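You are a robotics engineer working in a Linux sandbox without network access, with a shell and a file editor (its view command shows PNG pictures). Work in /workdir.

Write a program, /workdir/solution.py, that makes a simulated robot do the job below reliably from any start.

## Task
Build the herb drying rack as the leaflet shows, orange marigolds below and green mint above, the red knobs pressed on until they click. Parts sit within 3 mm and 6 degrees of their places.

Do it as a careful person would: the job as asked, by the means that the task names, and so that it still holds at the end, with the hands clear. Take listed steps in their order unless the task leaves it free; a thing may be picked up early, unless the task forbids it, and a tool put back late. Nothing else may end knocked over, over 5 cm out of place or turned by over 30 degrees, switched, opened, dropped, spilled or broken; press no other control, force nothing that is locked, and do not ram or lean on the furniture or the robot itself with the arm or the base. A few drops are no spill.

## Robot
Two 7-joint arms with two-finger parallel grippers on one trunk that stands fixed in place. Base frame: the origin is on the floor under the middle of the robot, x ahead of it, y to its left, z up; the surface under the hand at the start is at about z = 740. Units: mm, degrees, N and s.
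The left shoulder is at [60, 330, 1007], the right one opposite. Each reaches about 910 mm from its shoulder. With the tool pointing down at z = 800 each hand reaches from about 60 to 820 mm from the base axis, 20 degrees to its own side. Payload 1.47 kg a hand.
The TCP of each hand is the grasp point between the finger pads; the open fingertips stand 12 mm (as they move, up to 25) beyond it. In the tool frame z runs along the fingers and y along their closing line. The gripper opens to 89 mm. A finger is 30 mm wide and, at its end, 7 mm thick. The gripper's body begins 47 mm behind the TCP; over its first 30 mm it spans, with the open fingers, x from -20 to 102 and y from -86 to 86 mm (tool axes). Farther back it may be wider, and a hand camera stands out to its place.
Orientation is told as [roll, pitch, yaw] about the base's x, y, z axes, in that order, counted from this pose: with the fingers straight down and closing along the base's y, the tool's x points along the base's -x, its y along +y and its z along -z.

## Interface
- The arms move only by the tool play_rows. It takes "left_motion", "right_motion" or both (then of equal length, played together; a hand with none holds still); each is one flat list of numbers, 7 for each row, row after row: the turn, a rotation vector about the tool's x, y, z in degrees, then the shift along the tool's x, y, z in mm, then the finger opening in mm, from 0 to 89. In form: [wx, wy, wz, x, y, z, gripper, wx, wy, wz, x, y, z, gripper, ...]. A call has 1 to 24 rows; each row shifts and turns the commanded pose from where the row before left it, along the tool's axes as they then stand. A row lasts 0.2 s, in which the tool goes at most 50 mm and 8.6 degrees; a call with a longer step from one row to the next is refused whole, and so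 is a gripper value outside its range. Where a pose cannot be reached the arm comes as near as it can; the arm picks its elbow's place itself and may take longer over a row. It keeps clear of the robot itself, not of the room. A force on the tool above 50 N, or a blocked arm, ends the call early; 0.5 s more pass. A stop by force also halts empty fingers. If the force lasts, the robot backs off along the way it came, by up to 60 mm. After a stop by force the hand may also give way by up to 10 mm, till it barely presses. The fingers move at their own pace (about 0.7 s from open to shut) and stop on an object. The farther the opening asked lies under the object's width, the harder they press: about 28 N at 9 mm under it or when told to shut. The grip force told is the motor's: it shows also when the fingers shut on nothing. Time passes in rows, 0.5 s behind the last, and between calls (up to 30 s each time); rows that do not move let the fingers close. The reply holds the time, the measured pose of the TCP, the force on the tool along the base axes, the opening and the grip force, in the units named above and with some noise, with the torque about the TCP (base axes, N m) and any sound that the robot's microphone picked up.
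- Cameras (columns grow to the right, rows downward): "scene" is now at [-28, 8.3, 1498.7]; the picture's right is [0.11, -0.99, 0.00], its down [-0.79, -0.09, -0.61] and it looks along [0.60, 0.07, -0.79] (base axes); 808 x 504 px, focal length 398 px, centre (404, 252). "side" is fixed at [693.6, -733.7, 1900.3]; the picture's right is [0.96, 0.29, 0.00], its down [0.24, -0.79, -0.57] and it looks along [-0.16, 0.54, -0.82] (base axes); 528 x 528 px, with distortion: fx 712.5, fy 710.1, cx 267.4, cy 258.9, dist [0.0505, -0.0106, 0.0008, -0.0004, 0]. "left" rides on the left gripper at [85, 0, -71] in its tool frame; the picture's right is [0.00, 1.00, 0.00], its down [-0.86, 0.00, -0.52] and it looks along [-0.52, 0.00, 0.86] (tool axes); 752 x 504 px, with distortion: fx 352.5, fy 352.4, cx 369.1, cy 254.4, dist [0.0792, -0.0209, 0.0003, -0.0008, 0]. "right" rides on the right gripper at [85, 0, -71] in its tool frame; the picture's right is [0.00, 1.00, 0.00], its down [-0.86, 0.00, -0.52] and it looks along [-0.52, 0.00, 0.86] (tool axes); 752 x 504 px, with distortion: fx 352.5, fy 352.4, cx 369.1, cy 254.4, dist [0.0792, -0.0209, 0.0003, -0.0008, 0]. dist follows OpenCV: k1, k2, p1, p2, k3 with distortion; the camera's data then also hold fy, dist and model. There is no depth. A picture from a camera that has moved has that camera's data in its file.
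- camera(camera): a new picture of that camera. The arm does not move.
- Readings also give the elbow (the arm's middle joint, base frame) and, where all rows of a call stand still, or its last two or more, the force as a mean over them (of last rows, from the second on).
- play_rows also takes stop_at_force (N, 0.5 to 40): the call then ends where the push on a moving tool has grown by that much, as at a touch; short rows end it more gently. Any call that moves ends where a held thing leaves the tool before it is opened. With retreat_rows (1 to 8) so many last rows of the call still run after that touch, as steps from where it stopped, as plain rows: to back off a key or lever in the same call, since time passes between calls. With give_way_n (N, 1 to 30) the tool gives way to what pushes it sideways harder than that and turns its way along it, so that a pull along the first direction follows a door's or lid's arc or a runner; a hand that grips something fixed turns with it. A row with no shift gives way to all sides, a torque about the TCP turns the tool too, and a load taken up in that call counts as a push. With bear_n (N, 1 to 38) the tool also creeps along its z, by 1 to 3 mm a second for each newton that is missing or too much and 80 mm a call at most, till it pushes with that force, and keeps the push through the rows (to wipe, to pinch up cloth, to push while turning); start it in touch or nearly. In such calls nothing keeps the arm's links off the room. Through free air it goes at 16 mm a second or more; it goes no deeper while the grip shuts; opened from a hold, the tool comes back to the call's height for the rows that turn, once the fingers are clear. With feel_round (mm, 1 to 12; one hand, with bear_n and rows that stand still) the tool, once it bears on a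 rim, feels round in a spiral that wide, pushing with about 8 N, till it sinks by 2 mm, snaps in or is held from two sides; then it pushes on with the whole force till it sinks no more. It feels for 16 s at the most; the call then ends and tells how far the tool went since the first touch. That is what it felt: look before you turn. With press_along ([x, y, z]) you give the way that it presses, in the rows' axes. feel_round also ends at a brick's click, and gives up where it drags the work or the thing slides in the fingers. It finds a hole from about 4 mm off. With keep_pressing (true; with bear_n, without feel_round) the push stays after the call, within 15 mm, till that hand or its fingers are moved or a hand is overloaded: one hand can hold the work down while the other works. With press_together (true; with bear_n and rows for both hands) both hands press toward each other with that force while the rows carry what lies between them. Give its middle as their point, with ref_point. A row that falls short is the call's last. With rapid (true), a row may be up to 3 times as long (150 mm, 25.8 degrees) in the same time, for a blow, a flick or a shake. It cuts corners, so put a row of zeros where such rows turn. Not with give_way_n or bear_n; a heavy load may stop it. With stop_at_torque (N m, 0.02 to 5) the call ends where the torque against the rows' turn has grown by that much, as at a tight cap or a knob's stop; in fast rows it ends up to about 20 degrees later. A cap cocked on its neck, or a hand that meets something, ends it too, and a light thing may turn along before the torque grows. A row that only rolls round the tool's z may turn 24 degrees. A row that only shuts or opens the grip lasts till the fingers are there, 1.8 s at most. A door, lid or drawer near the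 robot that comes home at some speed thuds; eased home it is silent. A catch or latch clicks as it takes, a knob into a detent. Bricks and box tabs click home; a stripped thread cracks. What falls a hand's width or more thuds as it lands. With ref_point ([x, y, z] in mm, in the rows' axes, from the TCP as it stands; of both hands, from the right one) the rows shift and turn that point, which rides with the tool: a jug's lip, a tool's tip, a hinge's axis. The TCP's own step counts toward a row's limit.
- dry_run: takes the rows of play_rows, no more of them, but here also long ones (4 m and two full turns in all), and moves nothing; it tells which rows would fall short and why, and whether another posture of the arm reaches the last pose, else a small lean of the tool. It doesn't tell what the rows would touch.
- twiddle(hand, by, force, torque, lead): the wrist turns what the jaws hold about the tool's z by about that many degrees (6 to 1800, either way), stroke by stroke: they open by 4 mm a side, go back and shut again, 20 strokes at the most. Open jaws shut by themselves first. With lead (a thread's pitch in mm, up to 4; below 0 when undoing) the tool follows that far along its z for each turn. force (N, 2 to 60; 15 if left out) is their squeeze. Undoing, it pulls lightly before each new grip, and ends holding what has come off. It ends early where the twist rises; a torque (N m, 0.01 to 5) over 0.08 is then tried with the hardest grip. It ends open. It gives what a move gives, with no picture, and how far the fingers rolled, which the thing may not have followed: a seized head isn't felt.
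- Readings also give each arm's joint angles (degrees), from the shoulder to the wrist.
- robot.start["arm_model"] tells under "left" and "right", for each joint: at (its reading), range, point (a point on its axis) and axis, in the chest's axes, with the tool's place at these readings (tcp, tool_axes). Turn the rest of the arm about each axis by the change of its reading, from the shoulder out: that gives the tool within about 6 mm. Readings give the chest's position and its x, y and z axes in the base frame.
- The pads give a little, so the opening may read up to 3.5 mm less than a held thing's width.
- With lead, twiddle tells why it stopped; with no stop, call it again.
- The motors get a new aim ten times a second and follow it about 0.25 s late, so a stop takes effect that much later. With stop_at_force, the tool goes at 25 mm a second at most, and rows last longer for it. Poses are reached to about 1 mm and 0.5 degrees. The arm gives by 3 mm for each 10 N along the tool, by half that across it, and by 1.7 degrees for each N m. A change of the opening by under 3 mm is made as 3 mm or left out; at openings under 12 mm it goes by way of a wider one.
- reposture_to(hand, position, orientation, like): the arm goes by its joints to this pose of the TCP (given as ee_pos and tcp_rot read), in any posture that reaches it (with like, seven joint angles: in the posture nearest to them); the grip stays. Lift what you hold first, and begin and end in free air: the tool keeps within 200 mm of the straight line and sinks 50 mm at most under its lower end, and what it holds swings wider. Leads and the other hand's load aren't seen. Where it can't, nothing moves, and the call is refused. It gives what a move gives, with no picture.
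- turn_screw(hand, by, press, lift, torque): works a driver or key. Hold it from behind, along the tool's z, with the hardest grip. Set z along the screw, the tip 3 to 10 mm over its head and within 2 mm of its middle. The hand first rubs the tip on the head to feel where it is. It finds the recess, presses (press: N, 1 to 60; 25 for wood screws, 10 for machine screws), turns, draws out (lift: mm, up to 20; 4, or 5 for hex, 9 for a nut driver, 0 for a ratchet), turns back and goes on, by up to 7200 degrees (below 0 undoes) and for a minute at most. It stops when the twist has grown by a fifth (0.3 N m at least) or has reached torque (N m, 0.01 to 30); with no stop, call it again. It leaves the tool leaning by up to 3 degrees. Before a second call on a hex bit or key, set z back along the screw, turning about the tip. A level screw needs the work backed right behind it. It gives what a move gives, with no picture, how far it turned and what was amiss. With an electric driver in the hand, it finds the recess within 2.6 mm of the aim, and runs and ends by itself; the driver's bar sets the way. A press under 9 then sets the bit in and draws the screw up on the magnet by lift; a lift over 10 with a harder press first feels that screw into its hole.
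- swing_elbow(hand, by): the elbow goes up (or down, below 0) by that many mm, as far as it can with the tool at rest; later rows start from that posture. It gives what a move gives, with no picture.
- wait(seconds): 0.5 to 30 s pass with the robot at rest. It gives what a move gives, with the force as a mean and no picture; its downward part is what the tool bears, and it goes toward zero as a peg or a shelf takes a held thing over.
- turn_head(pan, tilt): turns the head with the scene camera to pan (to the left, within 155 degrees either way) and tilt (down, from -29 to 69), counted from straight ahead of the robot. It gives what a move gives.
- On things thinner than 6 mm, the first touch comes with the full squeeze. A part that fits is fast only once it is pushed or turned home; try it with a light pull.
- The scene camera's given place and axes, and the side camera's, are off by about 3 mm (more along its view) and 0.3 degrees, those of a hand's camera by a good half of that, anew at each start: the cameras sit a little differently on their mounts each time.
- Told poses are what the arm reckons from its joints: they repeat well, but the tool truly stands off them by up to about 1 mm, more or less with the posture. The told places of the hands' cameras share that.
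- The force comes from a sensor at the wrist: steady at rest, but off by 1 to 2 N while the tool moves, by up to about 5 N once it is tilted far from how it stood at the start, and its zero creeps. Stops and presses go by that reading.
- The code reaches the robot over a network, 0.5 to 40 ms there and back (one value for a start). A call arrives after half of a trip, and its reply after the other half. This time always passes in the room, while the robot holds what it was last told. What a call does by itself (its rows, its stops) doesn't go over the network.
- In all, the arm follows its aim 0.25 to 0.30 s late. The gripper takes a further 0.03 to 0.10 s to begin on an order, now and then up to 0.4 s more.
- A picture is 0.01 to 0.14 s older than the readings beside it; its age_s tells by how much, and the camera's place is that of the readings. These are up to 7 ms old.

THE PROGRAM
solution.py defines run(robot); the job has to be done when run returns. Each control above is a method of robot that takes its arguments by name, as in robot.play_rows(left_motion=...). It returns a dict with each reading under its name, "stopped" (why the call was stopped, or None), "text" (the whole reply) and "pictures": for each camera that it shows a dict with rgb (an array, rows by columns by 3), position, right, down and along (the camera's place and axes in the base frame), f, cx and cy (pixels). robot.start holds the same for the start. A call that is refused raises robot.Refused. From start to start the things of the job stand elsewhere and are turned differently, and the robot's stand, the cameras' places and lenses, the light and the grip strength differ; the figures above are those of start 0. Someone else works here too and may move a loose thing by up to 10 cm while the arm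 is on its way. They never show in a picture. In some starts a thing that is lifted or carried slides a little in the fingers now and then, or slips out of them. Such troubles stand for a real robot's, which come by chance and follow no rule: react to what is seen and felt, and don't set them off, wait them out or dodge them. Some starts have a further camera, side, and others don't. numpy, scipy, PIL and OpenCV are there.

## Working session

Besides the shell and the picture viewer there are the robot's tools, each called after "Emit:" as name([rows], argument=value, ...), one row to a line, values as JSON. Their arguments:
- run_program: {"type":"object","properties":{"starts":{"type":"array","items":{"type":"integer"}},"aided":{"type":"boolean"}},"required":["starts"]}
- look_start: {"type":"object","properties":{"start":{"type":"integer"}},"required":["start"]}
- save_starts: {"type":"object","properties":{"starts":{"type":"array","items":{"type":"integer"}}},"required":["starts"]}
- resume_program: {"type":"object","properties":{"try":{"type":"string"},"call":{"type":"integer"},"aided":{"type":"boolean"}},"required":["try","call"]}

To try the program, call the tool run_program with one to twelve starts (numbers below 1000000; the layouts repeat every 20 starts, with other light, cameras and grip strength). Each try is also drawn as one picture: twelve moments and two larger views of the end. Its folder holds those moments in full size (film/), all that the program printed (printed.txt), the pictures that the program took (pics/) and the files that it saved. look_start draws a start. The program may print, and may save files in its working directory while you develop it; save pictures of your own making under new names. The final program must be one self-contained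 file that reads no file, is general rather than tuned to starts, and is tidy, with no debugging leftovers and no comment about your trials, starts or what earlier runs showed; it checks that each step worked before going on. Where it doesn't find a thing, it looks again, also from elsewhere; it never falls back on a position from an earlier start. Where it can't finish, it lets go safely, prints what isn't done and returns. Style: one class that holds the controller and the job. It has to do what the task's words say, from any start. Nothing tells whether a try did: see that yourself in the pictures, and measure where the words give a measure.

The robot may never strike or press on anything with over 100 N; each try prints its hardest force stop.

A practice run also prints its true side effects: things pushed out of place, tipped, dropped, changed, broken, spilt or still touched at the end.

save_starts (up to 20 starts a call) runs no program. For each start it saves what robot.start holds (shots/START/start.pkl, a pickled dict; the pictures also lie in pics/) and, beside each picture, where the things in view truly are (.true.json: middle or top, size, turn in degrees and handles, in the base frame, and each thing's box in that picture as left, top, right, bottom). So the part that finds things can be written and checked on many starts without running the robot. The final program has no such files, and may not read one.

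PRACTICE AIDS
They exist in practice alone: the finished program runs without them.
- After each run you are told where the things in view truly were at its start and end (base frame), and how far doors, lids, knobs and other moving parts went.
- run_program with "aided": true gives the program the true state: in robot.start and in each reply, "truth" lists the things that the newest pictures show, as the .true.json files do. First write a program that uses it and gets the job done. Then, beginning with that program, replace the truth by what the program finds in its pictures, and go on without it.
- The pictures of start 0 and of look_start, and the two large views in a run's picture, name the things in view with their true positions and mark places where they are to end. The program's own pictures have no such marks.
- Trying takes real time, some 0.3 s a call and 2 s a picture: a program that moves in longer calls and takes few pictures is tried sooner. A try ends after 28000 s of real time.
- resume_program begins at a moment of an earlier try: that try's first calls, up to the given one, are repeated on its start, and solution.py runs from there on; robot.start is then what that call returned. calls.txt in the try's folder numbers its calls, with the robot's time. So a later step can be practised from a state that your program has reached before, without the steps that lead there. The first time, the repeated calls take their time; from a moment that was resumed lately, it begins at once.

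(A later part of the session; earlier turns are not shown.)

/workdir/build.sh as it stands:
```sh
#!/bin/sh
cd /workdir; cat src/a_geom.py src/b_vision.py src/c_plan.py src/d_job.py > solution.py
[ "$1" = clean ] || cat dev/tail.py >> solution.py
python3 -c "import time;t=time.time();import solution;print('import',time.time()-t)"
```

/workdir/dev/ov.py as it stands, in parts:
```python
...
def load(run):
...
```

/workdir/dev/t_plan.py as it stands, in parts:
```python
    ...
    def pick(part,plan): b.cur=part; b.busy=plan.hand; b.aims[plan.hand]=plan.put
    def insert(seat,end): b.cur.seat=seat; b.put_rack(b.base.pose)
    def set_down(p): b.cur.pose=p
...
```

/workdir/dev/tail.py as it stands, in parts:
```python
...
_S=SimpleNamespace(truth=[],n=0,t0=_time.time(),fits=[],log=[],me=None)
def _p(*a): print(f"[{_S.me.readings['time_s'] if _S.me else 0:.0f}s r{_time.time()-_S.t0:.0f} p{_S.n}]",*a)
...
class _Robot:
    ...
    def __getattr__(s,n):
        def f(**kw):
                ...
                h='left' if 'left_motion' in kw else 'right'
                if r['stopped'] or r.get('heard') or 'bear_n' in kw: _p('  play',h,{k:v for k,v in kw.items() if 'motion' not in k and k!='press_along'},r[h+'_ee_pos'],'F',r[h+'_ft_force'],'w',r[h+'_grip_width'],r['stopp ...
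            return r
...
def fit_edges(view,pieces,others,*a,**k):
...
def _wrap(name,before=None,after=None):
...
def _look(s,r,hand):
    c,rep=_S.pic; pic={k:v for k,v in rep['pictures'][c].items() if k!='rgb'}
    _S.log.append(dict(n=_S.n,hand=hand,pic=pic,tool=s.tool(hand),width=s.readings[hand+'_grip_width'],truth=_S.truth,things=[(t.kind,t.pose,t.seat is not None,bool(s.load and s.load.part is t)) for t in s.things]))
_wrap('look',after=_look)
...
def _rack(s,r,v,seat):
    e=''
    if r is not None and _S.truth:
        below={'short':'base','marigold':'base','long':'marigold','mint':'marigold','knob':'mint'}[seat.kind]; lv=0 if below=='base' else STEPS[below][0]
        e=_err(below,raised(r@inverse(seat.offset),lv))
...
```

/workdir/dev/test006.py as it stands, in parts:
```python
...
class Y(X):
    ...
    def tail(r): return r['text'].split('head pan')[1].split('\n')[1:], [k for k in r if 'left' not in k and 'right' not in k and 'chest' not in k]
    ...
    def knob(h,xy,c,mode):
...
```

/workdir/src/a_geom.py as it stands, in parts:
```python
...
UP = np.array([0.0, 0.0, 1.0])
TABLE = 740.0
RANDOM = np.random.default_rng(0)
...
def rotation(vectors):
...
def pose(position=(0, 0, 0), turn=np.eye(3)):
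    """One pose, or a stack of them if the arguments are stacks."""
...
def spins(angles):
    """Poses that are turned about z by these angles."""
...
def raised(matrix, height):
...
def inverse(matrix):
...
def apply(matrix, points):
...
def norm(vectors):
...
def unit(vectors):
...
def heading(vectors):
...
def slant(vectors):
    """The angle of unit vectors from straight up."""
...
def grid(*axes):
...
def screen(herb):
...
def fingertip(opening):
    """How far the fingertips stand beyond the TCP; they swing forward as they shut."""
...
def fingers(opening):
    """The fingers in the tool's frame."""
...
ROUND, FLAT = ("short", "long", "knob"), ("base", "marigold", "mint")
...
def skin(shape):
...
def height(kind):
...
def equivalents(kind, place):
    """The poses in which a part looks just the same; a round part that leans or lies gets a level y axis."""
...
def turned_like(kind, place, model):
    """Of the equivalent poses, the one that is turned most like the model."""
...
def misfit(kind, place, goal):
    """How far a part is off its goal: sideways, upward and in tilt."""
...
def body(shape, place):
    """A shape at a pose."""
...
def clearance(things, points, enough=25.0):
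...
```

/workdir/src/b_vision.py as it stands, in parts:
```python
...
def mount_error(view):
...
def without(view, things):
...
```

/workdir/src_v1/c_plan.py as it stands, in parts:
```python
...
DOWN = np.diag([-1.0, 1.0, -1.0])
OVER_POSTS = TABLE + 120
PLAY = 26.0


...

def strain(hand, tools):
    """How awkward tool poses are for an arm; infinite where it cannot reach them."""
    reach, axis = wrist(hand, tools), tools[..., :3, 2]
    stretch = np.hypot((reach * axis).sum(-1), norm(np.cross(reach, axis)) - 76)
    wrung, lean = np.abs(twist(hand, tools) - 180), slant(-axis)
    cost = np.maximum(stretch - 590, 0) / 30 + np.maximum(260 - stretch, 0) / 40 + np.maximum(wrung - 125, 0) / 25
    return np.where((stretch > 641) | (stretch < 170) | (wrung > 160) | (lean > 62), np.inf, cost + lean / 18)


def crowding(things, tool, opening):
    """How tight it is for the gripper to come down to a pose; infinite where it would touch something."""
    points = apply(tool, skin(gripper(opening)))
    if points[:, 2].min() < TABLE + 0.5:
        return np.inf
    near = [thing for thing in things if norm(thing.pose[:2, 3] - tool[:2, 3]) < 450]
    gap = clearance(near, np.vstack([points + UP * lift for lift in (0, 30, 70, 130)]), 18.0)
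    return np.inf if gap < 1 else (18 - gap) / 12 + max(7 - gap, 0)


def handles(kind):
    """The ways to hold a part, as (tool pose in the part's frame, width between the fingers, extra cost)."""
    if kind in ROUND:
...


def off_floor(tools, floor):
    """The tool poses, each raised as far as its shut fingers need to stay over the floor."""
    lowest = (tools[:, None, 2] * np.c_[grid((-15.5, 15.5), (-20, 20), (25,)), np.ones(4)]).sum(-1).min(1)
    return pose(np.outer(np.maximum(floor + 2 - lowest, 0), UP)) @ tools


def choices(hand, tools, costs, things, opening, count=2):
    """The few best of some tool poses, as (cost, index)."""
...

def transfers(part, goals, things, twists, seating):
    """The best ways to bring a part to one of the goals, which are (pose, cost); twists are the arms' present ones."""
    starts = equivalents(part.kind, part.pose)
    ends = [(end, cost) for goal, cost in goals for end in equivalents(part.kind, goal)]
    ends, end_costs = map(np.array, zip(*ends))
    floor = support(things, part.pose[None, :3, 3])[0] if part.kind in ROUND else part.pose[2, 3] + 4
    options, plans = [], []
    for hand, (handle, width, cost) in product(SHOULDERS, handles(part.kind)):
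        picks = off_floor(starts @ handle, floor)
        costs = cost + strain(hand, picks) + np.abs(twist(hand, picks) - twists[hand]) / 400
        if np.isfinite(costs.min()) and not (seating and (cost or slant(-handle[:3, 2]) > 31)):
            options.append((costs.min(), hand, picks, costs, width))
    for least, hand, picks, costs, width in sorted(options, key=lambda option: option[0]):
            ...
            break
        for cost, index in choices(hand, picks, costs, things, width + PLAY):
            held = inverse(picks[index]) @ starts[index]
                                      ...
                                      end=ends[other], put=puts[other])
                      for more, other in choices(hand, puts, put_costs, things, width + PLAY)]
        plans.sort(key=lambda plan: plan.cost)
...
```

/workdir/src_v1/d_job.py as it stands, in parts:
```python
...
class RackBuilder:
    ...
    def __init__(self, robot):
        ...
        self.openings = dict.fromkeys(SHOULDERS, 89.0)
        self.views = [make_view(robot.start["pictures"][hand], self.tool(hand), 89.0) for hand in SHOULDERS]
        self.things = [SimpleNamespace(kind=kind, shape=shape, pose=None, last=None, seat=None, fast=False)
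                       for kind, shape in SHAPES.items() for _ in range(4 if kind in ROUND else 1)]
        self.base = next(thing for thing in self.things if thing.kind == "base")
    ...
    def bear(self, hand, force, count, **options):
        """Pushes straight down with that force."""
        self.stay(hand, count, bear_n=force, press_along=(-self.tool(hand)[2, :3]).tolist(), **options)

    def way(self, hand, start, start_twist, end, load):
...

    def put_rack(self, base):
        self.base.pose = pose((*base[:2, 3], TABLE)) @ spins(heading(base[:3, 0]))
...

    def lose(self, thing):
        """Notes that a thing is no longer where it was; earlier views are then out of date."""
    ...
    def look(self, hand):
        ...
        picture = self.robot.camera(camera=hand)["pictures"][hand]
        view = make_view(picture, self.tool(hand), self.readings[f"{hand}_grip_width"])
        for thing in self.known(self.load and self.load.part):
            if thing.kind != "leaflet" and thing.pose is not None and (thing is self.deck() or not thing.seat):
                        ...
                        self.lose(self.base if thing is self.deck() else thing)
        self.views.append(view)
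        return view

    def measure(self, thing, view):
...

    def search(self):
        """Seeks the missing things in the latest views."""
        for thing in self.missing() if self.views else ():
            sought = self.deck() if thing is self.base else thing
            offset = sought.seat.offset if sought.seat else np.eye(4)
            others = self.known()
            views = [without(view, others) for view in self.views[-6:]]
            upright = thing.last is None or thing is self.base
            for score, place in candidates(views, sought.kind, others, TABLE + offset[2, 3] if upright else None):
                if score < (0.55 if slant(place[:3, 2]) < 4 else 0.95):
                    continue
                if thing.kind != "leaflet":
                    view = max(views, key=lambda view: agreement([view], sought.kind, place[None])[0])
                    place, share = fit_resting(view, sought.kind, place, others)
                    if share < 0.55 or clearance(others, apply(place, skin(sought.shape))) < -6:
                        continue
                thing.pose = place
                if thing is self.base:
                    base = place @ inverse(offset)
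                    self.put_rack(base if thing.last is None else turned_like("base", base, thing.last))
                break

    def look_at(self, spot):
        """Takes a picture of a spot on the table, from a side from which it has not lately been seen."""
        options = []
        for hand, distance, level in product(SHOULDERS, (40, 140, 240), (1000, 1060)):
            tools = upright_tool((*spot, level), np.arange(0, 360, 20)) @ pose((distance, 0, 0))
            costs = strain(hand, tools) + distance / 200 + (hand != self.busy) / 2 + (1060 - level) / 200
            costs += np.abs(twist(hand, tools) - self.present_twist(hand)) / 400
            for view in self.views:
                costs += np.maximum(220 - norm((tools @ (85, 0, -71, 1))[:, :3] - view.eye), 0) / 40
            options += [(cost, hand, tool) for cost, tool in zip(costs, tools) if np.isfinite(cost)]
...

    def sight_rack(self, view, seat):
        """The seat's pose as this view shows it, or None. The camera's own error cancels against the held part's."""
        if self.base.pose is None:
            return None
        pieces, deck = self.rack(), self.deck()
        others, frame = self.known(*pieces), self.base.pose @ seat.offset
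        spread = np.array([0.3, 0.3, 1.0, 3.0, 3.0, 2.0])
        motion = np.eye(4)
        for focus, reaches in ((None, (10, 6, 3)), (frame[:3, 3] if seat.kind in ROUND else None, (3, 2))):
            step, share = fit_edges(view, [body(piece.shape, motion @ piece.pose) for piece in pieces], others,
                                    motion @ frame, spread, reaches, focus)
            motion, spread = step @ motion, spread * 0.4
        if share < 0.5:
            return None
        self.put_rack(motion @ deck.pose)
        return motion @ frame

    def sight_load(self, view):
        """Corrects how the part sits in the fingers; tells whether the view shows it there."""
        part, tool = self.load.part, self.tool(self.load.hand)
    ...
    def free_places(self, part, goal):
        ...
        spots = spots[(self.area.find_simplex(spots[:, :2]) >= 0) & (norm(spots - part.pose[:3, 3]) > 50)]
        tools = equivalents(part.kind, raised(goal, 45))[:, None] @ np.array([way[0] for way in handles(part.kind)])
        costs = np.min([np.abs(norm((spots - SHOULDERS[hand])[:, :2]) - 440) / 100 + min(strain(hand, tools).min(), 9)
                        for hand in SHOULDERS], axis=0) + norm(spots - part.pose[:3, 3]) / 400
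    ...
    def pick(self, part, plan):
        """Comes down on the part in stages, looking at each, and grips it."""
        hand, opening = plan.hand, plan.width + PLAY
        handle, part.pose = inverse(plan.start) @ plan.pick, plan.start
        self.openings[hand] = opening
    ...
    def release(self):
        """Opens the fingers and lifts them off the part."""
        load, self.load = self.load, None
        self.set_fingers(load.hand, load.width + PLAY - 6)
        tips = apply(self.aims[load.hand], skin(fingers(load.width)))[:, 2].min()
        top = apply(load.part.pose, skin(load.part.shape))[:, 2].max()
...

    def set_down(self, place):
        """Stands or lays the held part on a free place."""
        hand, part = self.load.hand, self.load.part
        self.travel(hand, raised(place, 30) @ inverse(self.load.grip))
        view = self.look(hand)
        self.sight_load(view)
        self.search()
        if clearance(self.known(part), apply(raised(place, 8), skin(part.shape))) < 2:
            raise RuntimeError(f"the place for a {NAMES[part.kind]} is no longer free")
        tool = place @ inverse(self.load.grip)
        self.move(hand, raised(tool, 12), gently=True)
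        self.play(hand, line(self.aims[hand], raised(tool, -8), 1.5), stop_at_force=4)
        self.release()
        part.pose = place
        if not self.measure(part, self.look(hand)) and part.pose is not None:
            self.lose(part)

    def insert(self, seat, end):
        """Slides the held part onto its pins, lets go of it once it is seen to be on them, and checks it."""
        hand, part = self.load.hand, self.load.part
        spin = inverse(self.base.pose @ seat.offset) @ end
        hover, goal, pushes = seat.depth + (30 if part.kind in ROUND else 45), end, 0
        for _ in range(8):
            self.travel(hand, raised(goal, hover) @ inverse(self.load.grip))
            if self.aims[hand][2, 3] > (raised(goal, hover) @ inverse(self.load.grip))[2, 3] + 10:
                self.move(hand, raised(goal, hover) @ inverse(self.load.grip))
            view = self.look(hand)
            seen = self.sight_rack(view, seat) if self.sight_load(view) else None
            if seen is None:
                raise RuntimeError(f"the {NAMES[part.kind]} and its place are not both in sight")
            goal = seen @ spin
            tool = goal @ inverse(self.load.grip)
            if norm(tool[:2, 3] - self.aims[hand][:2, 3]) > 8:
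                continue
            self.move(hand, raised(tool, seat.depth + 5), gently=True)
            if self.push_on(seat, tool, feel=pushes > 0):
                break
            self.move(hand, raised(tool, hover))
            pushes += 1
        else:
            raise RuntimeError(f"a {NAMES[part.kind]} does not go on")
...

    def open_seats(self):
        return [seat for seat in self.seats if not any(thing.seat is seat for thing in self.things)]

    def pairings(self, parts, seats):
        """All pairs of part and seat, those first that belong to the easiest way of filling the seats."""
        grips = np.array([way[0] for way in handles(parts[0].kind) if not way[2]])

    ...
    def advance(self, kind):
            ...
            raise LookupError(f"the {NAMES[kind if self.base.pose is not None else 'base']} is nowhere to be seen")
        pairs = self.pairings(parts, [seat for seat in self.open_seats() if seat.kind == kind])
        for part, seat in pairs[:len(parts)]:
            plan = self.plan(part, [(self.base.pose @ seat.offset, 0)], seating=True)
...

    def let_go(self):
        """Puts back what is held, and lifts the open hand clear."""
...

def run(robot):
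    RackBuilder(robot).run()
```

```bash
cd /workdir && python3 - <<'E'
p='src/c_plan.py'; s=open(p).read()
a=s.index('def strain('); b=s.index('def crowding(')
s=s[:a]+'''def strain(hand, tools):
    """How awkward tool poses are for an arm; infinite where it cannot reach them."""
    reach, axis = wrist(hand, tools), tools[..., :3, 2]

    def span(way):
        return np.hypot((way * axis).sum(-1), norm(np.cross(way, axis)) - 76)

    # The first joint's stop keeps the elbow from following the hand across the body.
    inward = np.array([0.087, -0.996 if hand == "left" else 0.996, 0.0])
    elbow = 298 * unit(reach - np.multiply.outer(reach @ inward, inward))
    near, far = span(reach), np.where(reach @ inward > 0, 298 + span(reach - elbow), span(reach))
    wrung, lean = np.abs(twist(hand, tools) - 180), slant(-axis)
    cost = np.maximum(far - 590, 0) / 30 + np.maximum(260 - near, 0) / 40 + np.maximum(wrung - 125, 0) / 25
    return np.where((far > 641) | (near < 170) | (wrung > 160) | (lean > 62), np.inf, cost + lean / 18)


def opening_for(width):
    return min(width + 26.0, 89.0)


'''+s[b:]
s=s.replace("PLAY = 26.0\n","")
a=s.index('def handles('); b=s.index('def off_floor(')
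s=s[:a]+'''def tilted(tool, angle):
    return tool @ pose(turn=rotation((0, angle, 0)))


def seating_handles(kind):
    """The ways to hold a part while it is put on, as (tool pose in the part's frame, width, extra cost)."""
    if kind in ROUND:
        level, width = {"short": (39, 21), "long": (58, 21), "knob": (19.5, 24)}[kind]
        return [(tilted(upright_tool((0, 0, level), 0), angle) @ pose(UP * -13), width, 0) for angle in LEANS]
    # Leaning the other way, the camera sees little of the rack past the screen.
    return [(tilted(upright_tool((0, 0, 21), 90), angle) @ pose(UP * -13), 14, max(angle, 0) / 12) for angle in LEANS]


def handles(kind):
    """All ways to hold a part: also by a screen's rails, and a lying part from any side or end to end."""
    found = seating_handles(kind)
    if kind not in ROUND:
        spots = [((88, 0, 12), 90), ((88, 0, 12), -90)] + [((x, 58, 12), yaw) for x in (-35, 35) for yaw in (0, 180)]
        return found + [(tilted(upright_tool(*spot), angle) @ pose(UP * -13), 10, 6) for spot in spots for angle in LEANS]
    middle, width, _ = found[len(found) // 2]
    found += [(tilted(middle @ pose(UP * 13), angle) @ pose(UP * -13), width, 0) for angle in range(45, 316, 15)]
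    # A long post is too long for the fingers, so one of them takes its shoulder, just over the pin.
    width, depth = {"short": (81, 5), "long": (70, -5.5), "knob": (28, 7)}[kind]
    return found + [(pose(UP * width / 2, rotation(UP * angle) @ rotation((side, 0, 0)))
                     @ pose((shift, 0, depth - fingertip(width))), width, 5 + abs(shift) / 8)
                    for angle, side in product((70, 90, 110, 250, 270, 290), (90, -90)) for shift in (-7, 0, 7)]


def pressing_tools(top):
    """Poses in which the shut fingertips touch a point from above; leaning, they touch it with their lower edge."""
    return np.array([tilted(upright_tool(top, yaw), angle) @ pose((-14 * np.sign(angle), 0, -fingertip(0)))
                     for yaw in range(0, 360, 20) for angle in range(-32, 33, 8)])


'''+s[b:]
s=s.replace("OVER_POSTS = TABLE + 120\n","OVER_POSTS = TABLE + 120\nLEANS = range(-30, 31, 15)\n")
s=s.replace('''def off_floor(tools, floor):
    """The tool poses, each raised as far as its shut fingers need to stay over the floor."""
    lowest = (tools[:, None, 2] * np.c_[grid((-15.5, 15.5), (-20, 20), (25,)), np.ones(4)]).sum(-1).min(1)
''','''def off_floor(tools, width, floor):
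    """The tool poses, each raised as far as its fingers need to stay over the floor when they grip."""
    lowest = (tools[:, 2, :3] @ skin(fingers(width)).T).min(1) + tools[:, 2, 3]
''')
s=s.replace("def choices(hand, tools,","def choices(tools,").replace("choices(hand, picks, costs, things, width + PLAY)","choices(picks, costs, things, opening_for(width))").replace("choices(hand, puts, put_costs, things, width + PLAY)","choices(puts, put_costs, things, opening_for(width))")
s=s.replace('''    """The best ways to bring a part to one of the goals, which are (pose, cost); twists are the arms' present ones."""
''','''    """The best ways to bring a part to one of the goals, which are (pose, cost); twists are the arms' present ones.

    The more often the part has been tried, the more chance has a say, so that a way that fails is not kept to."""
''')
s=s.replace('''product(SHOULDERS, handles(part.kind)):
        picks = off_floor(starts @ handle, floor)
        costs = cost + strain(hand, picks) + np.abs(twist(hand, picks) - twists[hand]) / 400
        if np.isfinite(costs.min()) and not (seating and (cost or slant(-handle[:3, 2]) > 31)):
''','''product(SHOULDERS, (seating_handles if seating else handles)(part.kind)):
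        picks = off_floor(starts @ handle, width, floor)
        costs = cost + strain(hand, picks) + np.abs(twist(hand, picks) - twists[hand]) / 400
        costs += part.tries * RANDOM.uniform(0, 0.7, len(costs)) + part.tries * RANDOM.uniform(0, 0.7)
        if np.isfinite(costs.min()):
''')
open(p,'w').write(s)
E
python3 - <<'E'
import sys; sys.path[:0]=['/workdir']
exec(open('/workdir/src/a_geom.py').read()+open('/workdir/src/c_plan.py').read())
np.set_printoptions(precision=2,suppress=True,linewidth=200)
for t in pressing_tools((0,0,0))[:9]: 
    P=apply(t,skin(fingers(0))); print(t[:3,3],slant(-t[:3,2]),P[:,2].min(),P[P[:,2]<P[:,2].min()+.01].mean(0))
for h,w,c in seating_handles('mint'): print(apply(h,(85,0,-71)),h[:3,2],c)
for h,w,c in handles('long')[-9:]: print(h[:3,3],h[:3,1],h[:3,2],w,c)
E
grep -h "load True" runs/010_start6/printed.txt | tail -3
```

```text
[-24.73   0.    13.15] 31.99999999999999 -15.632618294879547 [-25.02   0.   -15.63]
[-22.66   0.    16.47] 23.999999999999975 -11.998730970736109 [-26.95  -0.   -12.  ]
[-20.14   0.    19.46] 15.999999999999972 -8.131301996601476 [-28.36  -0.    -8.13]
[-17.24   0.    22.07] 8.000000000000027 -4.105606478321931 [-29.21   0.    -4.11]
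[ 0.    0.   24.26] 0.0 0.0 [-0.  0.  0.]
[17.24  0.   22.07] 8.000000000000027 -4.105606478321931 [29.21  0.   -4.11]
[20.14  0.   19.46] 15.999999999999972 -8.131301996601476 [28.36 -0.   -8.13]
[22.66  0.   16.47] 23.999999999999975 -11.998730970736109 [ 26.95  -0.   -12.  ]
[24.73  0.   13.15] 31.99999999999999 -15.632618294879547 [ 25.02   0.   -15.63]
[  -0.   -115.61   51.25] [ 0.    0.5  -0.87] 0.0
[  -0.   -103.84   80.14] [ 0.    0.26 -0.97] 0.0
[ -0. -85. 105.] [ 0.  0. -1.] 0.0
[ -0.   -60.36 124.14] [-0.   -0.26 -0.97] 1.25
[ -0.   -31.61 136.25] [-0.   -0.5  -0.87] 2.5
[-23.97   7.    35.  ] [ 0. -0. -1.] [ 1. -0.  0.] 70 5.875
[-23.97   0.    35.  ] [ 0. -0. -1.] [ 1. -0.  0.] 70 5.0
[-23.97  -7.    35.  ] [ 0. -0. -1.] [ 1. -0.  0.] 70 5.875
[20.13 14.77 35.  ] [0. 0. 1.] [-0.94 -0.34  0.  ] 70 5.875
[22.52  8.2  35.  ] [0. 0. 1.] [-0.94 -0.34  0.  ] 70 5.0
[24.92  1.62 35.  ] [0. 0. 1.] [-0.94 -0.34  0.  ] 70 5.875
[-24.92  -1.62  35.  ] [ 0.  0. -1.] [0.94 0.34 0.  ] 70 5.875
[-22.52  -8.2   35.  ] [ 0.  0. -1.] [0.94 0.34 0.  ] 70 5.0
[-20.13 -14.77  35.  ] [ 0.  0. -1.] [0.94 0.34 0.  ] 70 5.875
[1251s r2259 p237]   load True [0.86, 0.86] grip [-13.    0.4  35.2] axis[28.7 -0.1] ERR[ 0.4 -1.2 -0.9] tt0 dyaw0.0
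[1280s r2306 p242]   load True [0.85, 0.86] grip [-12.2   0.1  35. ] axis[28.5  0. ] ERR[ 0.2 -1.1 -1.1] tt0 dyaw-0.0
[1284s r2313 p243]   load True [0.85, 0.84] grip [-11.9   0.8  35. ] axis[28.5  0. ] ERR[-0.3 -1.1 -0.7] tt0 dyaw-0.1
```

```bash
cd /workdir && sed -i 's/pose((-14 \* np.sign(angle), 0, -fingertip(0)))/pose((14 * np.sign(angle), 0, -fingertip(0)))/' src/c_plan.py && python3 - <<'E'
p='src/d_job.py'; s=open(p).read()
def rep(a,b,cnt=1):
    global s
    assert s.count(a)>=1,a
    s=s.replace(a,b)
def between(a,b,new):
    global s
    i=s.index(a); j=s.index(b,i); s=s[:i]+new+s[j:]
rep('''        self.views = [make_view(robot.start["pictures"][hand], self.tool(hand), 89.0) for hand in SHOULDERS]
        self.things = [SimpleNamespace(kind=kind, shape=shape, pose=None, last=None, seat=None, fast=False)
''','''        pictures = robot.start["pictures"]
        self.mounts = {hand: mount_error(make_view(pictures[hand], self.tool(hand), 89.0)) for hand in SHOULDERS}
        self.views = [make_view(pictures[hand], self.tool(hand), 89.0, self.mounts[hand]) for hand in SHOULDERS]
        self.things = [SimpleNamespace(kind=kind, shape=shape, pose=None, last=None, seat=None, fast=False, tries=0)
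''')
rep('''        self.stay(hand, count, bear_n=force, press_along=(-self.tool(hand)[2, :3]).tolist(), **options)
''','''        self.stay(hand, count, bear_n=force, press_along=(-self.tool(hand)[2, :3]).tolist(), **options)
''')
between('''    def put_rack(self, base):''','''    def lose(self''','''    def put_rack(self, place, offset=np.eye(4)):
        """Stands the rack level on the table, so that its point with this offset from the base is at the place."""
        self.base.pose = pose((*place[:2, 3], TABLE + offset[2, 3])) @ spins(heading(place[:3, 0])) @ inverse(offset)
        for thing in self.things:
            if thing.seat:
                thing.pose = self.base.pose @ thing.seat.offset

    def open_seats(self, kind=None):
        return [seat for seat in self.seats
                if kind in (None, seat.kind) and not any(thing.seat is seat for thing in self.things)]

    def settle(self, part):
        """Counts a part as built in if it is on an open seat; tells whether it is."""
        for seat in self.open_seats(part.kind):
            aside, above, tilt = misfit(part.kind, part.pose, self.base.pose @ seat.offset)
            if aside < 4 and -4 < above < (5 if part.kind == "knob" else 3) and tilt < (10 if part.kind in ROUND else 2):
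                part.seat, part.pose = seat, self.base.pose @ seat.offset
                part.fast, part.tries = part.kind != "knob", 0
                return True
        return False

''')
rep('''        view = make_view(picture, self.tool(hand), self.readings[f"{hand}_grip_width"])
''','''        view = make_view(picture, self.tool(hand), self.readings[f"{hand}_grip_width"], self.mounts[hand])
''')
rep('''        self.views.append(view)
        return view
''','''        self.views = [view] if self.load else [*self.views, view]
        return view
''')
between('''    def search(self):''','''    def look_at(self''','''    def search(self):
        """Seeks the missing things in the latest views; a part that got lost may lie anyhow, or be on the rack."""
        for thing in self.missing() if self.views else ():
            sought = self.deck() if thing is self.base else thing
            offset = sought.seat.offset if sought.seat else np.eye(4)
            others = self.known()
            views = [without(view, others) for view in self.views[-6:]]
            if thing.last is None or thing is self.base or thing.kind == "leaflet":
                found = candidates(views, sought.kind, others, TABLE + offset[2, 3])
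            else:
                level, depth = STEPS[thing.kind]
                found = candidates(views, thing.kind, others)
                for seat in self.open_seats(thing.kind) if thing.tries and self.base.pose is not None else ():
                    for place in (raised(self.base.pose @ seat.offset, depth * share) for share in (0, 0.5, 1)):
                        place, score = polish(views, thing.kind, place, *doubt(thing.kind, place, 3, free=True))
                        found.append((score, place))
            for score, place in sorted(found, key=lambda entry: -entry[0]):
                if score < (0.55 if slant(place[:3, 2]) < 4 else 0.95):
                    continue
                if thing.kind != "leaflet":
                    view = max(views, key=lambda view: agreement([view], sought.kind, place[None])[0])
                    place, share = fit_resting(view, sought.kind, place, others)
                    if share < 0.55 or clearance(others, apply(place, skin(sought.shape))) < -6:
                        continue
                if thing is not self.base:
                    thing.pose = place
                else:
                    self.put_rack(place if thing.last is None else turned_like("base", place, thing.last), offset)
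                break

''')
between('''    def sight_rack(self''','''    def sight_load(self''','''    def sight_rack(self, view, seat):
        """Corrects the rack's pose, most of all about this seat, as far as the view shows it."""
        if self.base.pose is not None:
            pieces = self.rack()
            others, frame = self.known(*pieces), self.base.pose @ seat.offset
            if len(visible_edges(view, pieces, others)[0]) < 40:
                return
            spread = np.array([0.2, 0.2, 1.0, 3.0, 3.0, 1.0])
            motion, _ = fit_edges(view, pieces, others, frame, spread)
            step, share = refine(view, [body(piece.shape, motion @ piece.pose) for piece in pieces], others,
                                 motion @ frame, 0.4 * spread, np.zeros(6), focus=frame[:3, 3] if seat.kind in ROUND else None)
            seen = step @ motion @ frame
            if share > (0.45 if norm(seen[:3, 3] - frame[:3, 3]) < 3 else 0.62):
                self.put_rack(seen, seat.offset)
                return
            self.lose(self.base)
        raise RuntimeError("the rack is not where it was")

''')
rep('''        hand, opening = plan.hand, plan.width + PLAY
''','''        hand, opening = plan.hand, opening_for(plan.width)
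        part.tries += 1
''')
rep('''        load, self.load = self.load, None
        self.set_fingers(load.hand, load.width + PLAY - 6)
''','''        load, self.load, self.views = self.load, None, []
        self.set_fingers(load.hand, opening_for(load.width - 6))
''')
between('''    def set_down(self''','''    def open_seats(self):''','''    def set_down(self, place):
        """Stands or lays the held part on a place, or beside it if that is no longer free."""
        hand, part = self.load.hand, self.load.part
        for _ in range(4):
            self.travel(hand, raised(place, 30) @ inverse(self.load.grip))
            self.sight_load(self.look(hand))
            self.search()
            wanted, place = place, self.free_beside(place)
            if place is wanted:
                break
        tool = place @ inverse(self.load.grip)
        self.play(hand, line(self.aims[hand], raised(tool, 12), 20), stop_at_force=6)
        if not self.readings["stopped"]:
            self.play(hand, line(self.aims[hand], raised(tool, -8), 1.5), stop_at_force=4)
        self.release()
        if not self.measure(part, self.look(hand)) and part.pose is not None:
            self.lose(part)

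    def free_beside(self, place):
        """The place itself if the held part and the hand fit there, else the nearest one where they do."""
        hand, part = self.load.hand, self.load.part
        things, shifts = self.known(part), grid(range(-160, 161, 20), range(-160, 161, 20), (0,))
        for shift in shifts[np.argsort(norm(shifts))]:
            other = pose(shift) @ place if shift.any() else place
            tool = other @ inverse(self.load.grip)
            if shift.any() and not (self.area.find_simplex(other[:2, 3]) >= 0 and np.isfinite(strain(hand, tool))):
                continue
            if (clearance(things, apply(raised(other, 8), skin(part.shape))) > (12 if shift.any() else 1)
                    and np.isfinite(crowding(things, raised(tool, 5), opening_for(self.load.width - 6)))):
                return other
        return place

    def insert(self, seat, end):
        """Slides the held part onto its pins, lets go of it once it is seen to be on them, and checks it."""
        hand, part = self.load.hand, self.load.part
        offset = inverse(self.base.pose) @ end
        hover, pushes = seat.depth + (30 if part.kind in ROUND else 45), 0
        tool = end @ inverse(self.load.grip)
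        for _ in range(8):
            self.travel(hand, raised(tool, hover))
            if self.aims[hand][2, 3] > tool[2, 3] + hover + 10:
                self.move(hand, raised(tool, hover), gently=self.aims[hand][2, 3] < tool[2, 3] + hover + 60)
            view = self.look(hand)
            if not self.sight_load(view):
                raise RuntimeError(f"a {NAMES[part.kind]} is not seen in the fingers")
            self.sight_rack(view, seat)
            tool = self.base.pose @ offset @ inverse(self.load.grip)
            if norm(tool[:2, 3] - self.aims[hand][:2, 3]) > 8:
                continue
            self.move(hand, raised(tool, seat.depth + 5), gently=True)
            if self.push_on(seat, tool, feel=pushes > 0):
                break
            self.move(hand, raised(self.aims[hand], tool[2, 3] + hover - self.aims[hand][2, 3]))
            pushes += 1
        else:
            raise RuntimeError(f"a {NAMES[part.kind]} does not go on")
        self.release()
        self.confirm(hand, part, seat)

    def push_on(self, seat, tool, feel):
        """Pushes the held part down to the tool pose; tells whether it is well onto its pins."""
        hand, part = self.load.hand, self.load.part
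        self.bear(hand, 7, int(seat.depth / 3) + 7)
        if feel and self.tool(hand)[2, 3] - tool[2, 3] > seat.depth - 3:
            self.bear(hand, 8, 1, feel_round=5)
        if 3.5 < self.tool(hand)[2, 3] - tool[2, 3] < seat.depth - 1.5:
            self.bear(hand, 10, int(seat.depth / 3) + 7, give_way_n=2)
        goal = self.base.pose @ seat.offset
        self.sight_load(self.look(hand))
        aside, above, tilt = misfit(part.kind, part.pose, goal)
        return aside < 7 and -5 < above < seat.depth - 5 and tilt < (15 if part.kind == "knob" else 6)

    def confirm(self, hand, part, seat):
        """Checks that a released part is on its seat, and presses it down if it is not quite."""
        for _ in range(3):
            view = self.look(hand)
            self.sight_rack(view, seat)
            if part.pose is None:
                break
            goal = turned_like(part.kind, self.base.pose @ seat.offset, part.pose)
            fits = [(fit_edges(view, [body(part.shape, place)], self.known(part), place,
                               np.array([1.5, 1.5, 0.5, 1, 1, 3])), place) for place in (goal, part.pose)]
            (motion, share), place = max(fits, key=lambda fit: fit[0][1])
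            part.pose = motion @ place
            aside, above, tilt = misfit(part.kind, part.pose, goal)
            if share < 0.45 or aside > 5 or above > seat.depth - 3 or tilt > 10:
                break
            if self.settle(part):
                return
            above, opening = self.aims[hand], self.openings[hand]
            self.press(part, seat, 12)
            self.openings[hand] = opening
            self.travel(hand, above)
        if part.pose is not None:
            self.lose(part)
        raise RuntimeError(f"a {NAMES[part.kind]} is not on its seat")

    def press(self, part, seat, force):
        """Presses on the part's top with the shut fingertips; tells whether it snapped."""
        top = apply(part.pose, UP * height(part.kind))
        tools, options = pressing_tools(top), []
        for hand in SHOULDERS:
            costs = np.maximum(strain(hand, tools), strain(hand, raised(tools, 30))) + slant(-tools[:, :3, 2]) / 18
            costs += (hand != self.busy) / 2 + np.abs(twist(hand, tools) - self.present_twist(hand)) / 200
            costs += part.tries * RANDOM.uniform(0, 0.5, len(costs))
            options += [(cost, hand, tools[index]) for cost, index in choices(tools, costs, self.known(part), 0.0, 3)]
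        for _, hand, tool in sorted(options, key=lambda option: option[0]):
            if self.reaches(hand, [tool]):
                break
        else:
            raise RuntimeError(f"no arm can press on a {NAMES[part.kind]}")
        self.openings[hand] = 0.0
        self.travel(hand, raised(tool, 30))
        if self.aims[hand][2, 3] > tool[2, 3] + 40:
            self.move(hand, raised(tool, 30), gently=True)
        before = self.base.pose @ seat.offset
        self.sight_rack(self.look(hand), seat)
        tool = self.base.pose @ seat.offset @ inverse(before) @ tool
        # The arm gives more along the tool than across it; pushed this way, it presses straight down.
        way = unit(tool[:3, 2] - UP)
        self.move(hand, pose(-6 * way) @ tool, gently=True)
        self.snapped = False
        self.play(hand, line(self.aims[hand], pose((4 + 0.3 * force) * way) @ tool, 1.2), stop_at_force=force)
        self.move(hand, pose(-30 * way) @ tool)
        return self.snapped

    # ------------------------------------------------------------ the steps

''')
between('''    def open_seats(self):
        return [seat for seat in self.seats if not''','''    def pairings''','')
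rep('''for way in handles(parts[0].kind) if not way[2]])''','''for way in seating_handles(parts[0].kind)])''')
rep('''        tools = equivalents(part.kind, raised(goal, 45))[:, None] @ np.array([way[0] for way in handles(part.kind)])
''','''        grips = np.array([way[0] for way in seating_handles(part.kind)])
        tools = equivalents(part.kind, raised(goal, 45))[:, None] @ grips
''')
rep('''        pairs = self.pairings(parts, [seat for seat in self.open_seats() if seat.kind == kind])
''','''        if any([self.settle(part) for part in parts]):
            return
        if min(part.tries for part in parts) > 8:
            raise LookupError(f"a {NAMES[kind]} has failed too often")
        pairs = self.pairings(parts, self.open_seats(kind))
''')
between('''    def let_go(self):''','''

def run(robot)''','''    def click(self, knob):
        """Presses a knob home, the harder the more often it has been tried."""
        self.find([self.base])
        if self.base.pose is None:
            raise LookupError("the rack is nowhere to be seen")
        knob.tries += 1
        knob.fast = self.press(knob, knob.seat, min(18 + 7 * knob.tries, 39))

    def let_go(self):
        """Puts back what is held, and lifts the hand clear."""
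        hand = self.busy or "left"
        for _ in range(3):
            try:
                if self.load:
                    self.set_down(self.load.origin)
                if 0 < self.openings[hand] < 30 or self.readings[f"{hand}_grip_width"] > self.openings[hand] + 3:
                    self.set_fingers(hand, opening_for(self.readings[f"{hand}_grip_width"]))
                self.travel(hand, self.aims[hand])
                return
            except (RuntimeError, self.robot.Refused) as trouble:
                print(f"While letting go: {trouble}.")

    def build(self):
        self.find(self.things)
        self.area = Delaunay([thing.pose[:2, 3] for thing in self.known() if thing.kind != "leaflet"])
        for _ in range(50):
            knobs = [thing for thing in self.things if thing.seat and not thing.fast and thing.tries < 4]
            if not knobs and not self.open_seats():
                return
            try:
                if knobs:
                    self.click(knobs[0])
                else:
                    self.advance(self.open_seats()[0].kind)
            except (RuntimeError, self.robot.Refused) as trouble:
                print(f"Trying again: {trouble}.")
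                self.let_go()

    def run(self):
        try:
            self.build()
            self.travel(self.busy, RESTS[self.busy])
        except (LookupError, RuntimeError, self.robot.Refused) as trouble:
            print(f"Stopping: {trouble}.")
            self.let_go()
        undone = [f"a {NAMES[seat.kind]} is not on" for seat in self.open_seats()]
        undone += ["a knob has not clicked" for thing in self.things if thing.seat and not thing.fast]
        print("Not done: " + "; ".join(undone) + "." if undone else "The rack is built.")
''')
rep('''                level, depth = STEPS[thing.kind]
''','')
rep("depth * share) for share","seat.depth * share) for share")
open(p,'w').write(s)

p='dev/tail.py'; s=open(p).read()
rep('''    if r is not None and _S.truth:
''','''    r=s.base.pose@seat.offset
    if _S.truth:
''')
rep("""truth=_S.truth,things""","""truth=_S.truth,mnt=s.mounts[hand],things""")
rep("""def run(robot):""","""_wrap('press',after=lambda s,r,part,seat,force:_p('PRESS',part.kind,force,r,s.busy,f'lean {slant(-s.aims[s.busy][:3,2]):.0f}'))
def run(robot):""")
rep("""if r['stopped'] or r.get('heard') or 'bear_n' in kw:""","""if r['stopped'] or r.get('heard') or 'bear_n' in kw or kw.get('stop_at_force',0)>10:""")
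rep("""r['stopped'],r.get('heard'))""","""str(r['stopped'])[:90],r.get('heard'))""")
open(p,'w').write(s)
E
./build.sh; sed -i 's/def insert(seat,end): b.cur.seat=seat; b.put_rack(b.base.pose)/def insert(seat,end): b.cur.seat=seat; b.cur.tries=0; b.put_rack(b.base.pose)/' dev/t_plan.py; (python3 dev/t_plan.py 0 1 2 3 4 5 6 7 8 9 > /tmp/p1.txt 2>&1 &  python3 dev/t_plan.py 10 11 12 13 14 15 16 17 18 19 > /tmp/p2.txt 2>&1; wait); cat /tmp/p1.txt /tmp/p2.txt | grep -v "found\|missing" | grep "=====\|FAIL\|relay\|None\|Error\|line \|cost [3-9]" | cut -c1-170
```

```text
import 0.6817684173583984
===== 0
[0s r13 p0] PLAN long [ 555. -347.  740.] seat right cost 4.1 to [602.8  72.8 828. ] twist 304>209 lean 30>30 w21
[0s r14 p0] PLAN long [ 417. -114.  740.] seat left cost 3.2 to [703.2 130.8 828. ] twist 154>166 lean 15>15 w21
[0s r14 p0] PLAN mint [ 596. -170.  740.] seat None
[0s r16 p0] PLAN mint [ 596. -170.  740.] relay right cost 2.4 to [550. -90. 740.] twist 176>184 lean 0>0 w14
[0s r16 p0] PLAN mint [550. -90. 740.] seat None
[0s r18 p0] PLAN mint [550. -90. 740.] relay right cost 2.4 to [ 490. -150.  740.] twist 184>187 lean 0>0 w14
[0s r18 p0] PLAN mint [ 490. -150.  740.] seat None
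[0s r18 p0] PLAN mint [ 490. -150.  740.] relay right cost 2.3 to [550. -90. 740.] twist 187>184 lean 0>0 w14
[0s r18 p0] PLAN mint [550. -90. 740.] seat None
[0s r20 p0] PLAN mint [550. -90. 740.] relay right cost 2.4 to [ 490. -150.  740.] twist 184>187 lean 0>0 w14
[0s r20 p0] PLAN mint [ 490. -150.  740.] seat None
[0s r21 p0] PLAN mint [ 490. -150.  740.] relay right cost 2.3 to [550. -90. 740.] twist 187>184 lean 0>0 w14
[0s r21 p0] PLAN mint [550. -90. 740.] seat None
[0s r23 p0] PLAN mint [550. -90. 740.] relay right cost 2.4 to [ 490. -150.  740.] twist 184>187 lean 0>0 w14
[0s r23 p0] PLAN mint [ 490. -150.  740.] seat None
[0s r23 p0] PLAN mint [ 490. -150.  740.] relay right cost 2.3 to [550. -90. 740.] twist 187>184 lean 0>0 w14
[0s r23 p0] PLAN mint [550. -90. 740.] seat None
[0s r25 p0] PLAN mint [550. -90. 740.] relay right cost 2.4 to [ 490. -150.  740.] twist 184>187 lean 0>0 w14
[0s r25 p0] PLAN mint [ 490. -150.  740.] seat None
[0s r26 p0] PLAN mint [ 490. -150.  740.] relay right cost 2.3 to [550. -90. 740.] twist 187>184 lean 0>0 w14
[0s r26 p0] PLAN mint [550. -90. 740.] seat None
[0s r28 p0] PLAN mint [550. -90. 740.] relay right cost 2.4 to [ 490. -150.  740.] twist 184>187 lean 0>0 w14
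[0s r28 p0] PLAN mint [ 490. -150.  740.] seat None
[0s r28 p0] PLAN mint [ 490. -150.  740.] relay right cost 2.3 to [550. -90. 740.] twist 187>184 lean 0>0 w14
[0s r28 p0] PLAN mint [550. -90. 740.] seat None
[0s r30 p0] PLAN mint [550. -90. 740.] relay right cost 2.4 to [ 490. -150.  740.] twist 184>187 lean 0>0 w14
[0s r30 p0] PLAN mint [ 490. -150.  740.] seat None
[0s r31 p0] PLAN mint [ 490. -150.  740.] relay right cost 2.3 to [550. -90. 740.] twist 187>184 lean 0>0 w14
[0s r31 p0] PLAN mint [550. -90. 740.] seat None
[0s r33 p0] PLAN mint [550. -90. 740.] relay right cost 2.4 to [ 490. -150.  740.] twist 184>187 lean 0>0 w14
[0s r33 p0] PLAN mint [ 490. -150.  740.] seat None
[0s r34 p0] PLAN mint [ 490. -150.  740.] relay right cost 2.3 to [550. -90. 740.] twist 187>184 lean 0>0 w14
[0s r34 p0] PLAN mint [550. -90. 740.] seat None
[0s r36 p0] PLAN mint [550. -90. 740.] relay right cost 2.4 to [ 490. -150.  740.] twist 184>187 lean 0>0 w14
[0s r36 p0] PLAN mint [ 490. -150.  740.] seat None
[0s r36 p0] PLAN mint [ 490. -150.  740.] relay right cost 2.3 to [550. -90. 740.] twist 187>184 lean 0>0 w14
[0s r36 p0] PLAN mint [550. -90. 740.] seat None
[0s r38 p0] PLAN mint [550. -90. 740.] relay right cost 2.4 to [ 490. -150.  740.] twist 184>187 lean 0>0 w14
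[0s r38 p0] PLAN mint [ 490. -150.  740.] seat None
[0s r39 p0] PLAN mint [ 490. -150.  740.] relay right cost 2.3 to [550. -90. 740.] twist 187>184 lean 0>0 w14
[0s r39 p0] PLAN mint [550. -90. 740.] seat None
[0s r41 p0] PLAN mint [550. -90. 740.] relay right cost 2.4 to [ 490. -150.  740.] twist 184>187 lean 0>0 w14
[0s r41 p0] PLAN mint [ 490. -150.  740.] seat None
[0s r41 p0] PLAN mint [ 490. -150.  740.] relay right cost 2.3 to [550. -90. 740.] twist 187>184 lean 0>0 w14
===== 1
[0s r52 p0] PLAN short [650. -16. 740.] seat left cost 3.2 to [653.6  85.5 762. ] twist 158>156 lean 15>15 w21
[0s r54 p0] PLAN mint [ 585. -214.  740.] seat None
[0s r56 p0] PLAN mint [ 585. -214.  740.] relay right cost 1.5 to [340. -90. 740.] twist 187>199 lean 0>0 w14
===== 2
[0s r81 p0] PLAN mint [ 582. -279.  740.] seat right cost 3.5 to [488.  72. 898.] twist 118>48 lean 15>15 w14
[0s r95 p0] PLAN knob [618. -43. 740.] seat right cost 3.6 to [571.7   8.  914. ] twist 244>172 lean 15>15 w24
===== 3
[0s r106 p0] PLAN mint [ 545. -269.  740.] seat None
[0s r107 p0] PLAN mint [ 545. -269.  740.] relay right cost 2.8 to [ 310. -150.  740.] twist 263>264 lean 0>0 w14
[0s r107 p0] PLAN mint [ 310. -150.  740.] seat left cost 7.5 to [520. 112. 898.] twist 183>207 lean 30>30 w14
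===== 4
[0s r125 p0] PLAN short [ 428. -227.  740.] seat right cost 3.8 to [593.1  75.5 762. ] twist 263>213 lean 30>30 w21
[0s r127 p0] PLAN long [ 450. -182.  740.] seat right cost 3.3 to [479.3  97.7 828. ] twist 177>201 lean 15>15 w21
[0s r127 p0] PLAN long [ 506. -212.  740.] seat right cost 3.7 to [593.1  75.5 828. ] twist 212>213 lean 30>30 w21
[0s r127 p0] PLAN mint [616. -88. 740.] seat left cost 8.4 to [553. 173. 898.] twist 123>189 lean 30>30 w14
===== 5
[0s r144 p0] PLAN long [ 456. -276.  740.] seat right cost 3.6 to [535.5  82.4 828. ] twist 295>223 lean 30>30 w21
[0s r145 p0] PLAN long [ 416. -172.  740.] seat left cost 5.0 to [647.  114.4 828. ] twist 141>132 lean 30>30 w21
[0s r145 p0] PLAN mint [ 623. -203.  740.] seat None
[0s r145 p0] PLAN mint [ 623. -203.  740.] relay right cost 1.2 to [400.   0. 740.] twist 273>286 lean 0>0 w14
[0s r153 p0] PLAN knob [435. 187. 740.] seat left cost 3.4 to [647.  114.4 914. ] twist 76>301 lean 15>15 w24
===== 6
[0s r166 p0] PLAN short [560. -67. 740.] seat left cost 3.4 to [678.  52. 762.] twist 153>157 lean 15>15 w21
[0s r166 p0] PLAN marigold [826. 460. 740.] seat None
[0s r167 p0] PLAN marigold [826. 460. 740.] relay left cost 9.6 to [460. 330. 740.] twist 86>162 lean 0>0 w10
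[0s r169 p0] PLAN long [ 530. -208.  740.] seat right cost 5.0 to [678.  52. 828.] twist 302>214 lean 30>30 w21
[0s r169 p0] PLAN mint [ 699. -167.  740.] seat None
[0s r170 p0] PLAN mint [ 699. -167.  740.] relay None
FAIL no arm can bring a mint screen to its place
===== 7
[0s r183 p0] PLAN long [ 384. -289.  740.] seat right cost 3.0 to [589.7  24.9 828. ] twist 292>207 lean 15>15 w21
[0s r184 p0] PLAN mint [ 692. -260.  740.] seat None
[0s r184 p0] PLAN mint [ 692. -260.  740.] relay right cost 2.0 to [ 340. -120.  740.] twist 270>263 lean 0>0 w14
[0s r184 p0] PLAN mint [ 340. -120.  740.] seat left cost 6.2 to [560. 126. 898.] twist 177>187 lean 30>30 w14
[0s r193 p0] PLAN knob [625. -93. 740.] seat right cost 3.9 to [589.7  24.9 914. ] twist 261>223 lean 15>15 w24
===== 8
===== 9
[0s r222 p0] PLAN long [255. 386. 740.] seat left cost 3.1 to [413.6 144.6 828. ] twist 180>182 lean 15>15 w21
[0s r222 p0] PLAN mint [ 537. -174.  740.] seat right cost 6.5 to [479.  62. 898.] twist 169>312 lean 30>30 w14
[0s r230 p0] PLAN knob [542. 236. 740.] seat left cost 3.1 to [544.4 -20.6 914. ] twist 142>175 lean 15>15 w24
===== 10
[0s r13 p0] PLAN short [ 361. -234.  740.] seat right cost 4.5 to [496.5  61.4 762. ] twist 193>207 lean 15>15 w21
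[0s r15 p0] PLAN mint [605. -75. 740.] seat None
[0s r16 p0] PLAN mint [605. -75. 740.] relay right cost 1.2 to [340. -30. 740.] twist 154>163 lean 0>0 w14
[0s r20 p0] PLAN knob [480.  14. 740.] seat left cost 5.8 to [611.9  73.5 914. ] twist 99>295 lean 15>15 w24
===== 11
[0s r34 p0] PLAN short [ 351. -372.  740.] seat right cost 3.3 to [489.2  91.  762. ] twist 308>221 lean 15>15 w21
[0s r35 p0] PLAN long [ 427. -203.  740.] seat right cost 3.3 to [489.2  91.  828. ] twist 56>57 lean 15>15 w21
[0s r35 p0] PLAN long [ 287. -258.  740.] seat right cost 4.3 to [383.2 138.2 828. ] twist 143>51 lean 30>30 w21
[0s r35 p0] PLAN mint [499. -95. 740.] seat left cost 4.0 to [472. 195. 898.] twist 310>175 lean 15>15 w14
===== 12
[0s r57 p0] PLAN mint [ 590. -273.  740.] seat right cost 4.5 to [532.  23. 898.] twist 170>138 lean 15>15 w14
===== 13
[0s r80 p0] PLAN mint [ 571. -254.  740.] seat right cost 3.8 to [482.  58. 898.] twist 159>199 lean 15>15 w14
===== 14
[0s r103 p0] PLAN mint [ 571. -183.  740.] seat right cost 6.2 to [503.  65. 898.] twist 165>328 lean 30>30 w14
===== 15
[0s r122 p0] PLAN long [ 319. -148.  740.] seat right cost 3.7 to [351.8 134.8 828. ] twist 297>229 lean 30>30 w21
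[0s r122 p0] PLAN mint [ 560. -101.  740.] seat left cost 7.4 to [447. 180. 898.] twist 188>85 lean 30>30 w14
[0s r131 p0] PLAN knob [277. 277. 740.] seat left cost 6.2 to [351.8 134.8 914. ] twist 119>92 lean 30>30 w24
===== 16
[0s r141 p0] PLAN short [ 263. -333.  740.] seat right cost 5.2 to [598.9 -32.  762. ] twist 43>162 lean 15>15 w21
[0s r143 p0] PLAN long [264. 290. 740.] seat left cost 3.0 to [489.1 148.  828. ] twist 189>185 lean 15>15 w21
[0s r143 p0] PLAN mint [ 612. -266.  740.] seat None
[0s r144 p0] PLAN mint [ 612. -266.  740.] relay right cost 1.9 to [280. -90. 740.] twist 71>73 lean 0>0 w14
[0s r144 p0] PLAN mint [280. -90. 740.] seat left cost 4.4 to [544.  58. 898.] twist 183>211 lean 15>15 w14
[0s r151 p0] PLAN knob [ 270. -285.  740.] seat right cost 4.5 to [598.9 -32.  914. ] twist 156>86 lean 30>30 w24
===== 17
[0s r158 p0] PLAN short [ 363. -273.  740.] seat right cost 4.1 to [453.6 133.9 762. ] twist 299>226 lean 30>30 w21
[0s r161 p0] PLAN long [ 323. -216.  740.] seat right cost 4.3 to [453.6 133.9 828. ] twist 306>226 lean 30>30 w21
[0s r167 p0] PLAN knob [354. -99. 740.] seat left cost 3.3 to [567. 158. 914.] twist 145>84 lean 15>15 w24
[0s r168 p0] PLAN knob [ 313. -148.  740.] seat left cost 4.6 to [453.6 133.9 914. ] twist 133>150 lean 30>30 w24
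===== 18
[0s r179 p0] PLAN marigold [654. 397. 740.] seat left cost 3.1 to [596. -12. 812.] twist 300>294 lean 15>15 w14
[0s r180 p0] PLAN long [421. 287. 740.] seat left cost 3.3 to [686.9  41.3 828. ] twist 272>171 lean 15>15 w21
[0s r183 p0] PLAN knob [643. 123. 740.] seat left cost 4.1 to [686.9  41.3 914. ] twist 154>170 lean 30>30 w24
[0s r184 p0] PLAN knob [386. -14. 740.] seat right cost 3.4 to [680.8 -74.5 914. ] twist 117>185 lean 15>15 w24
[0s r184 p0] PLAN knob [323. 211. 740.] seat left cost 4.1 to [505.1 -65.3 914. ] twist 179>303 lean 15>15 w24
===== 19
[0s r195 p0] PLAN mint [ 585. -214.  740.] seat right cost 3.5 to [572.  23. 898.] twist 171>46 lean 15>15 w14
[0s r201 p0] PLAN knob [517. 154. 740.] seat left cost 5.0 to [671.4  58.  914. ] twist 264>305 lean 15>15 w24
[0s r202 p0] PLAN knob [ 351. -206.  740.] seat right cost 3.1 to [643.4 -54.6 914. ] twist 62>170 lean 15>15 w24
```

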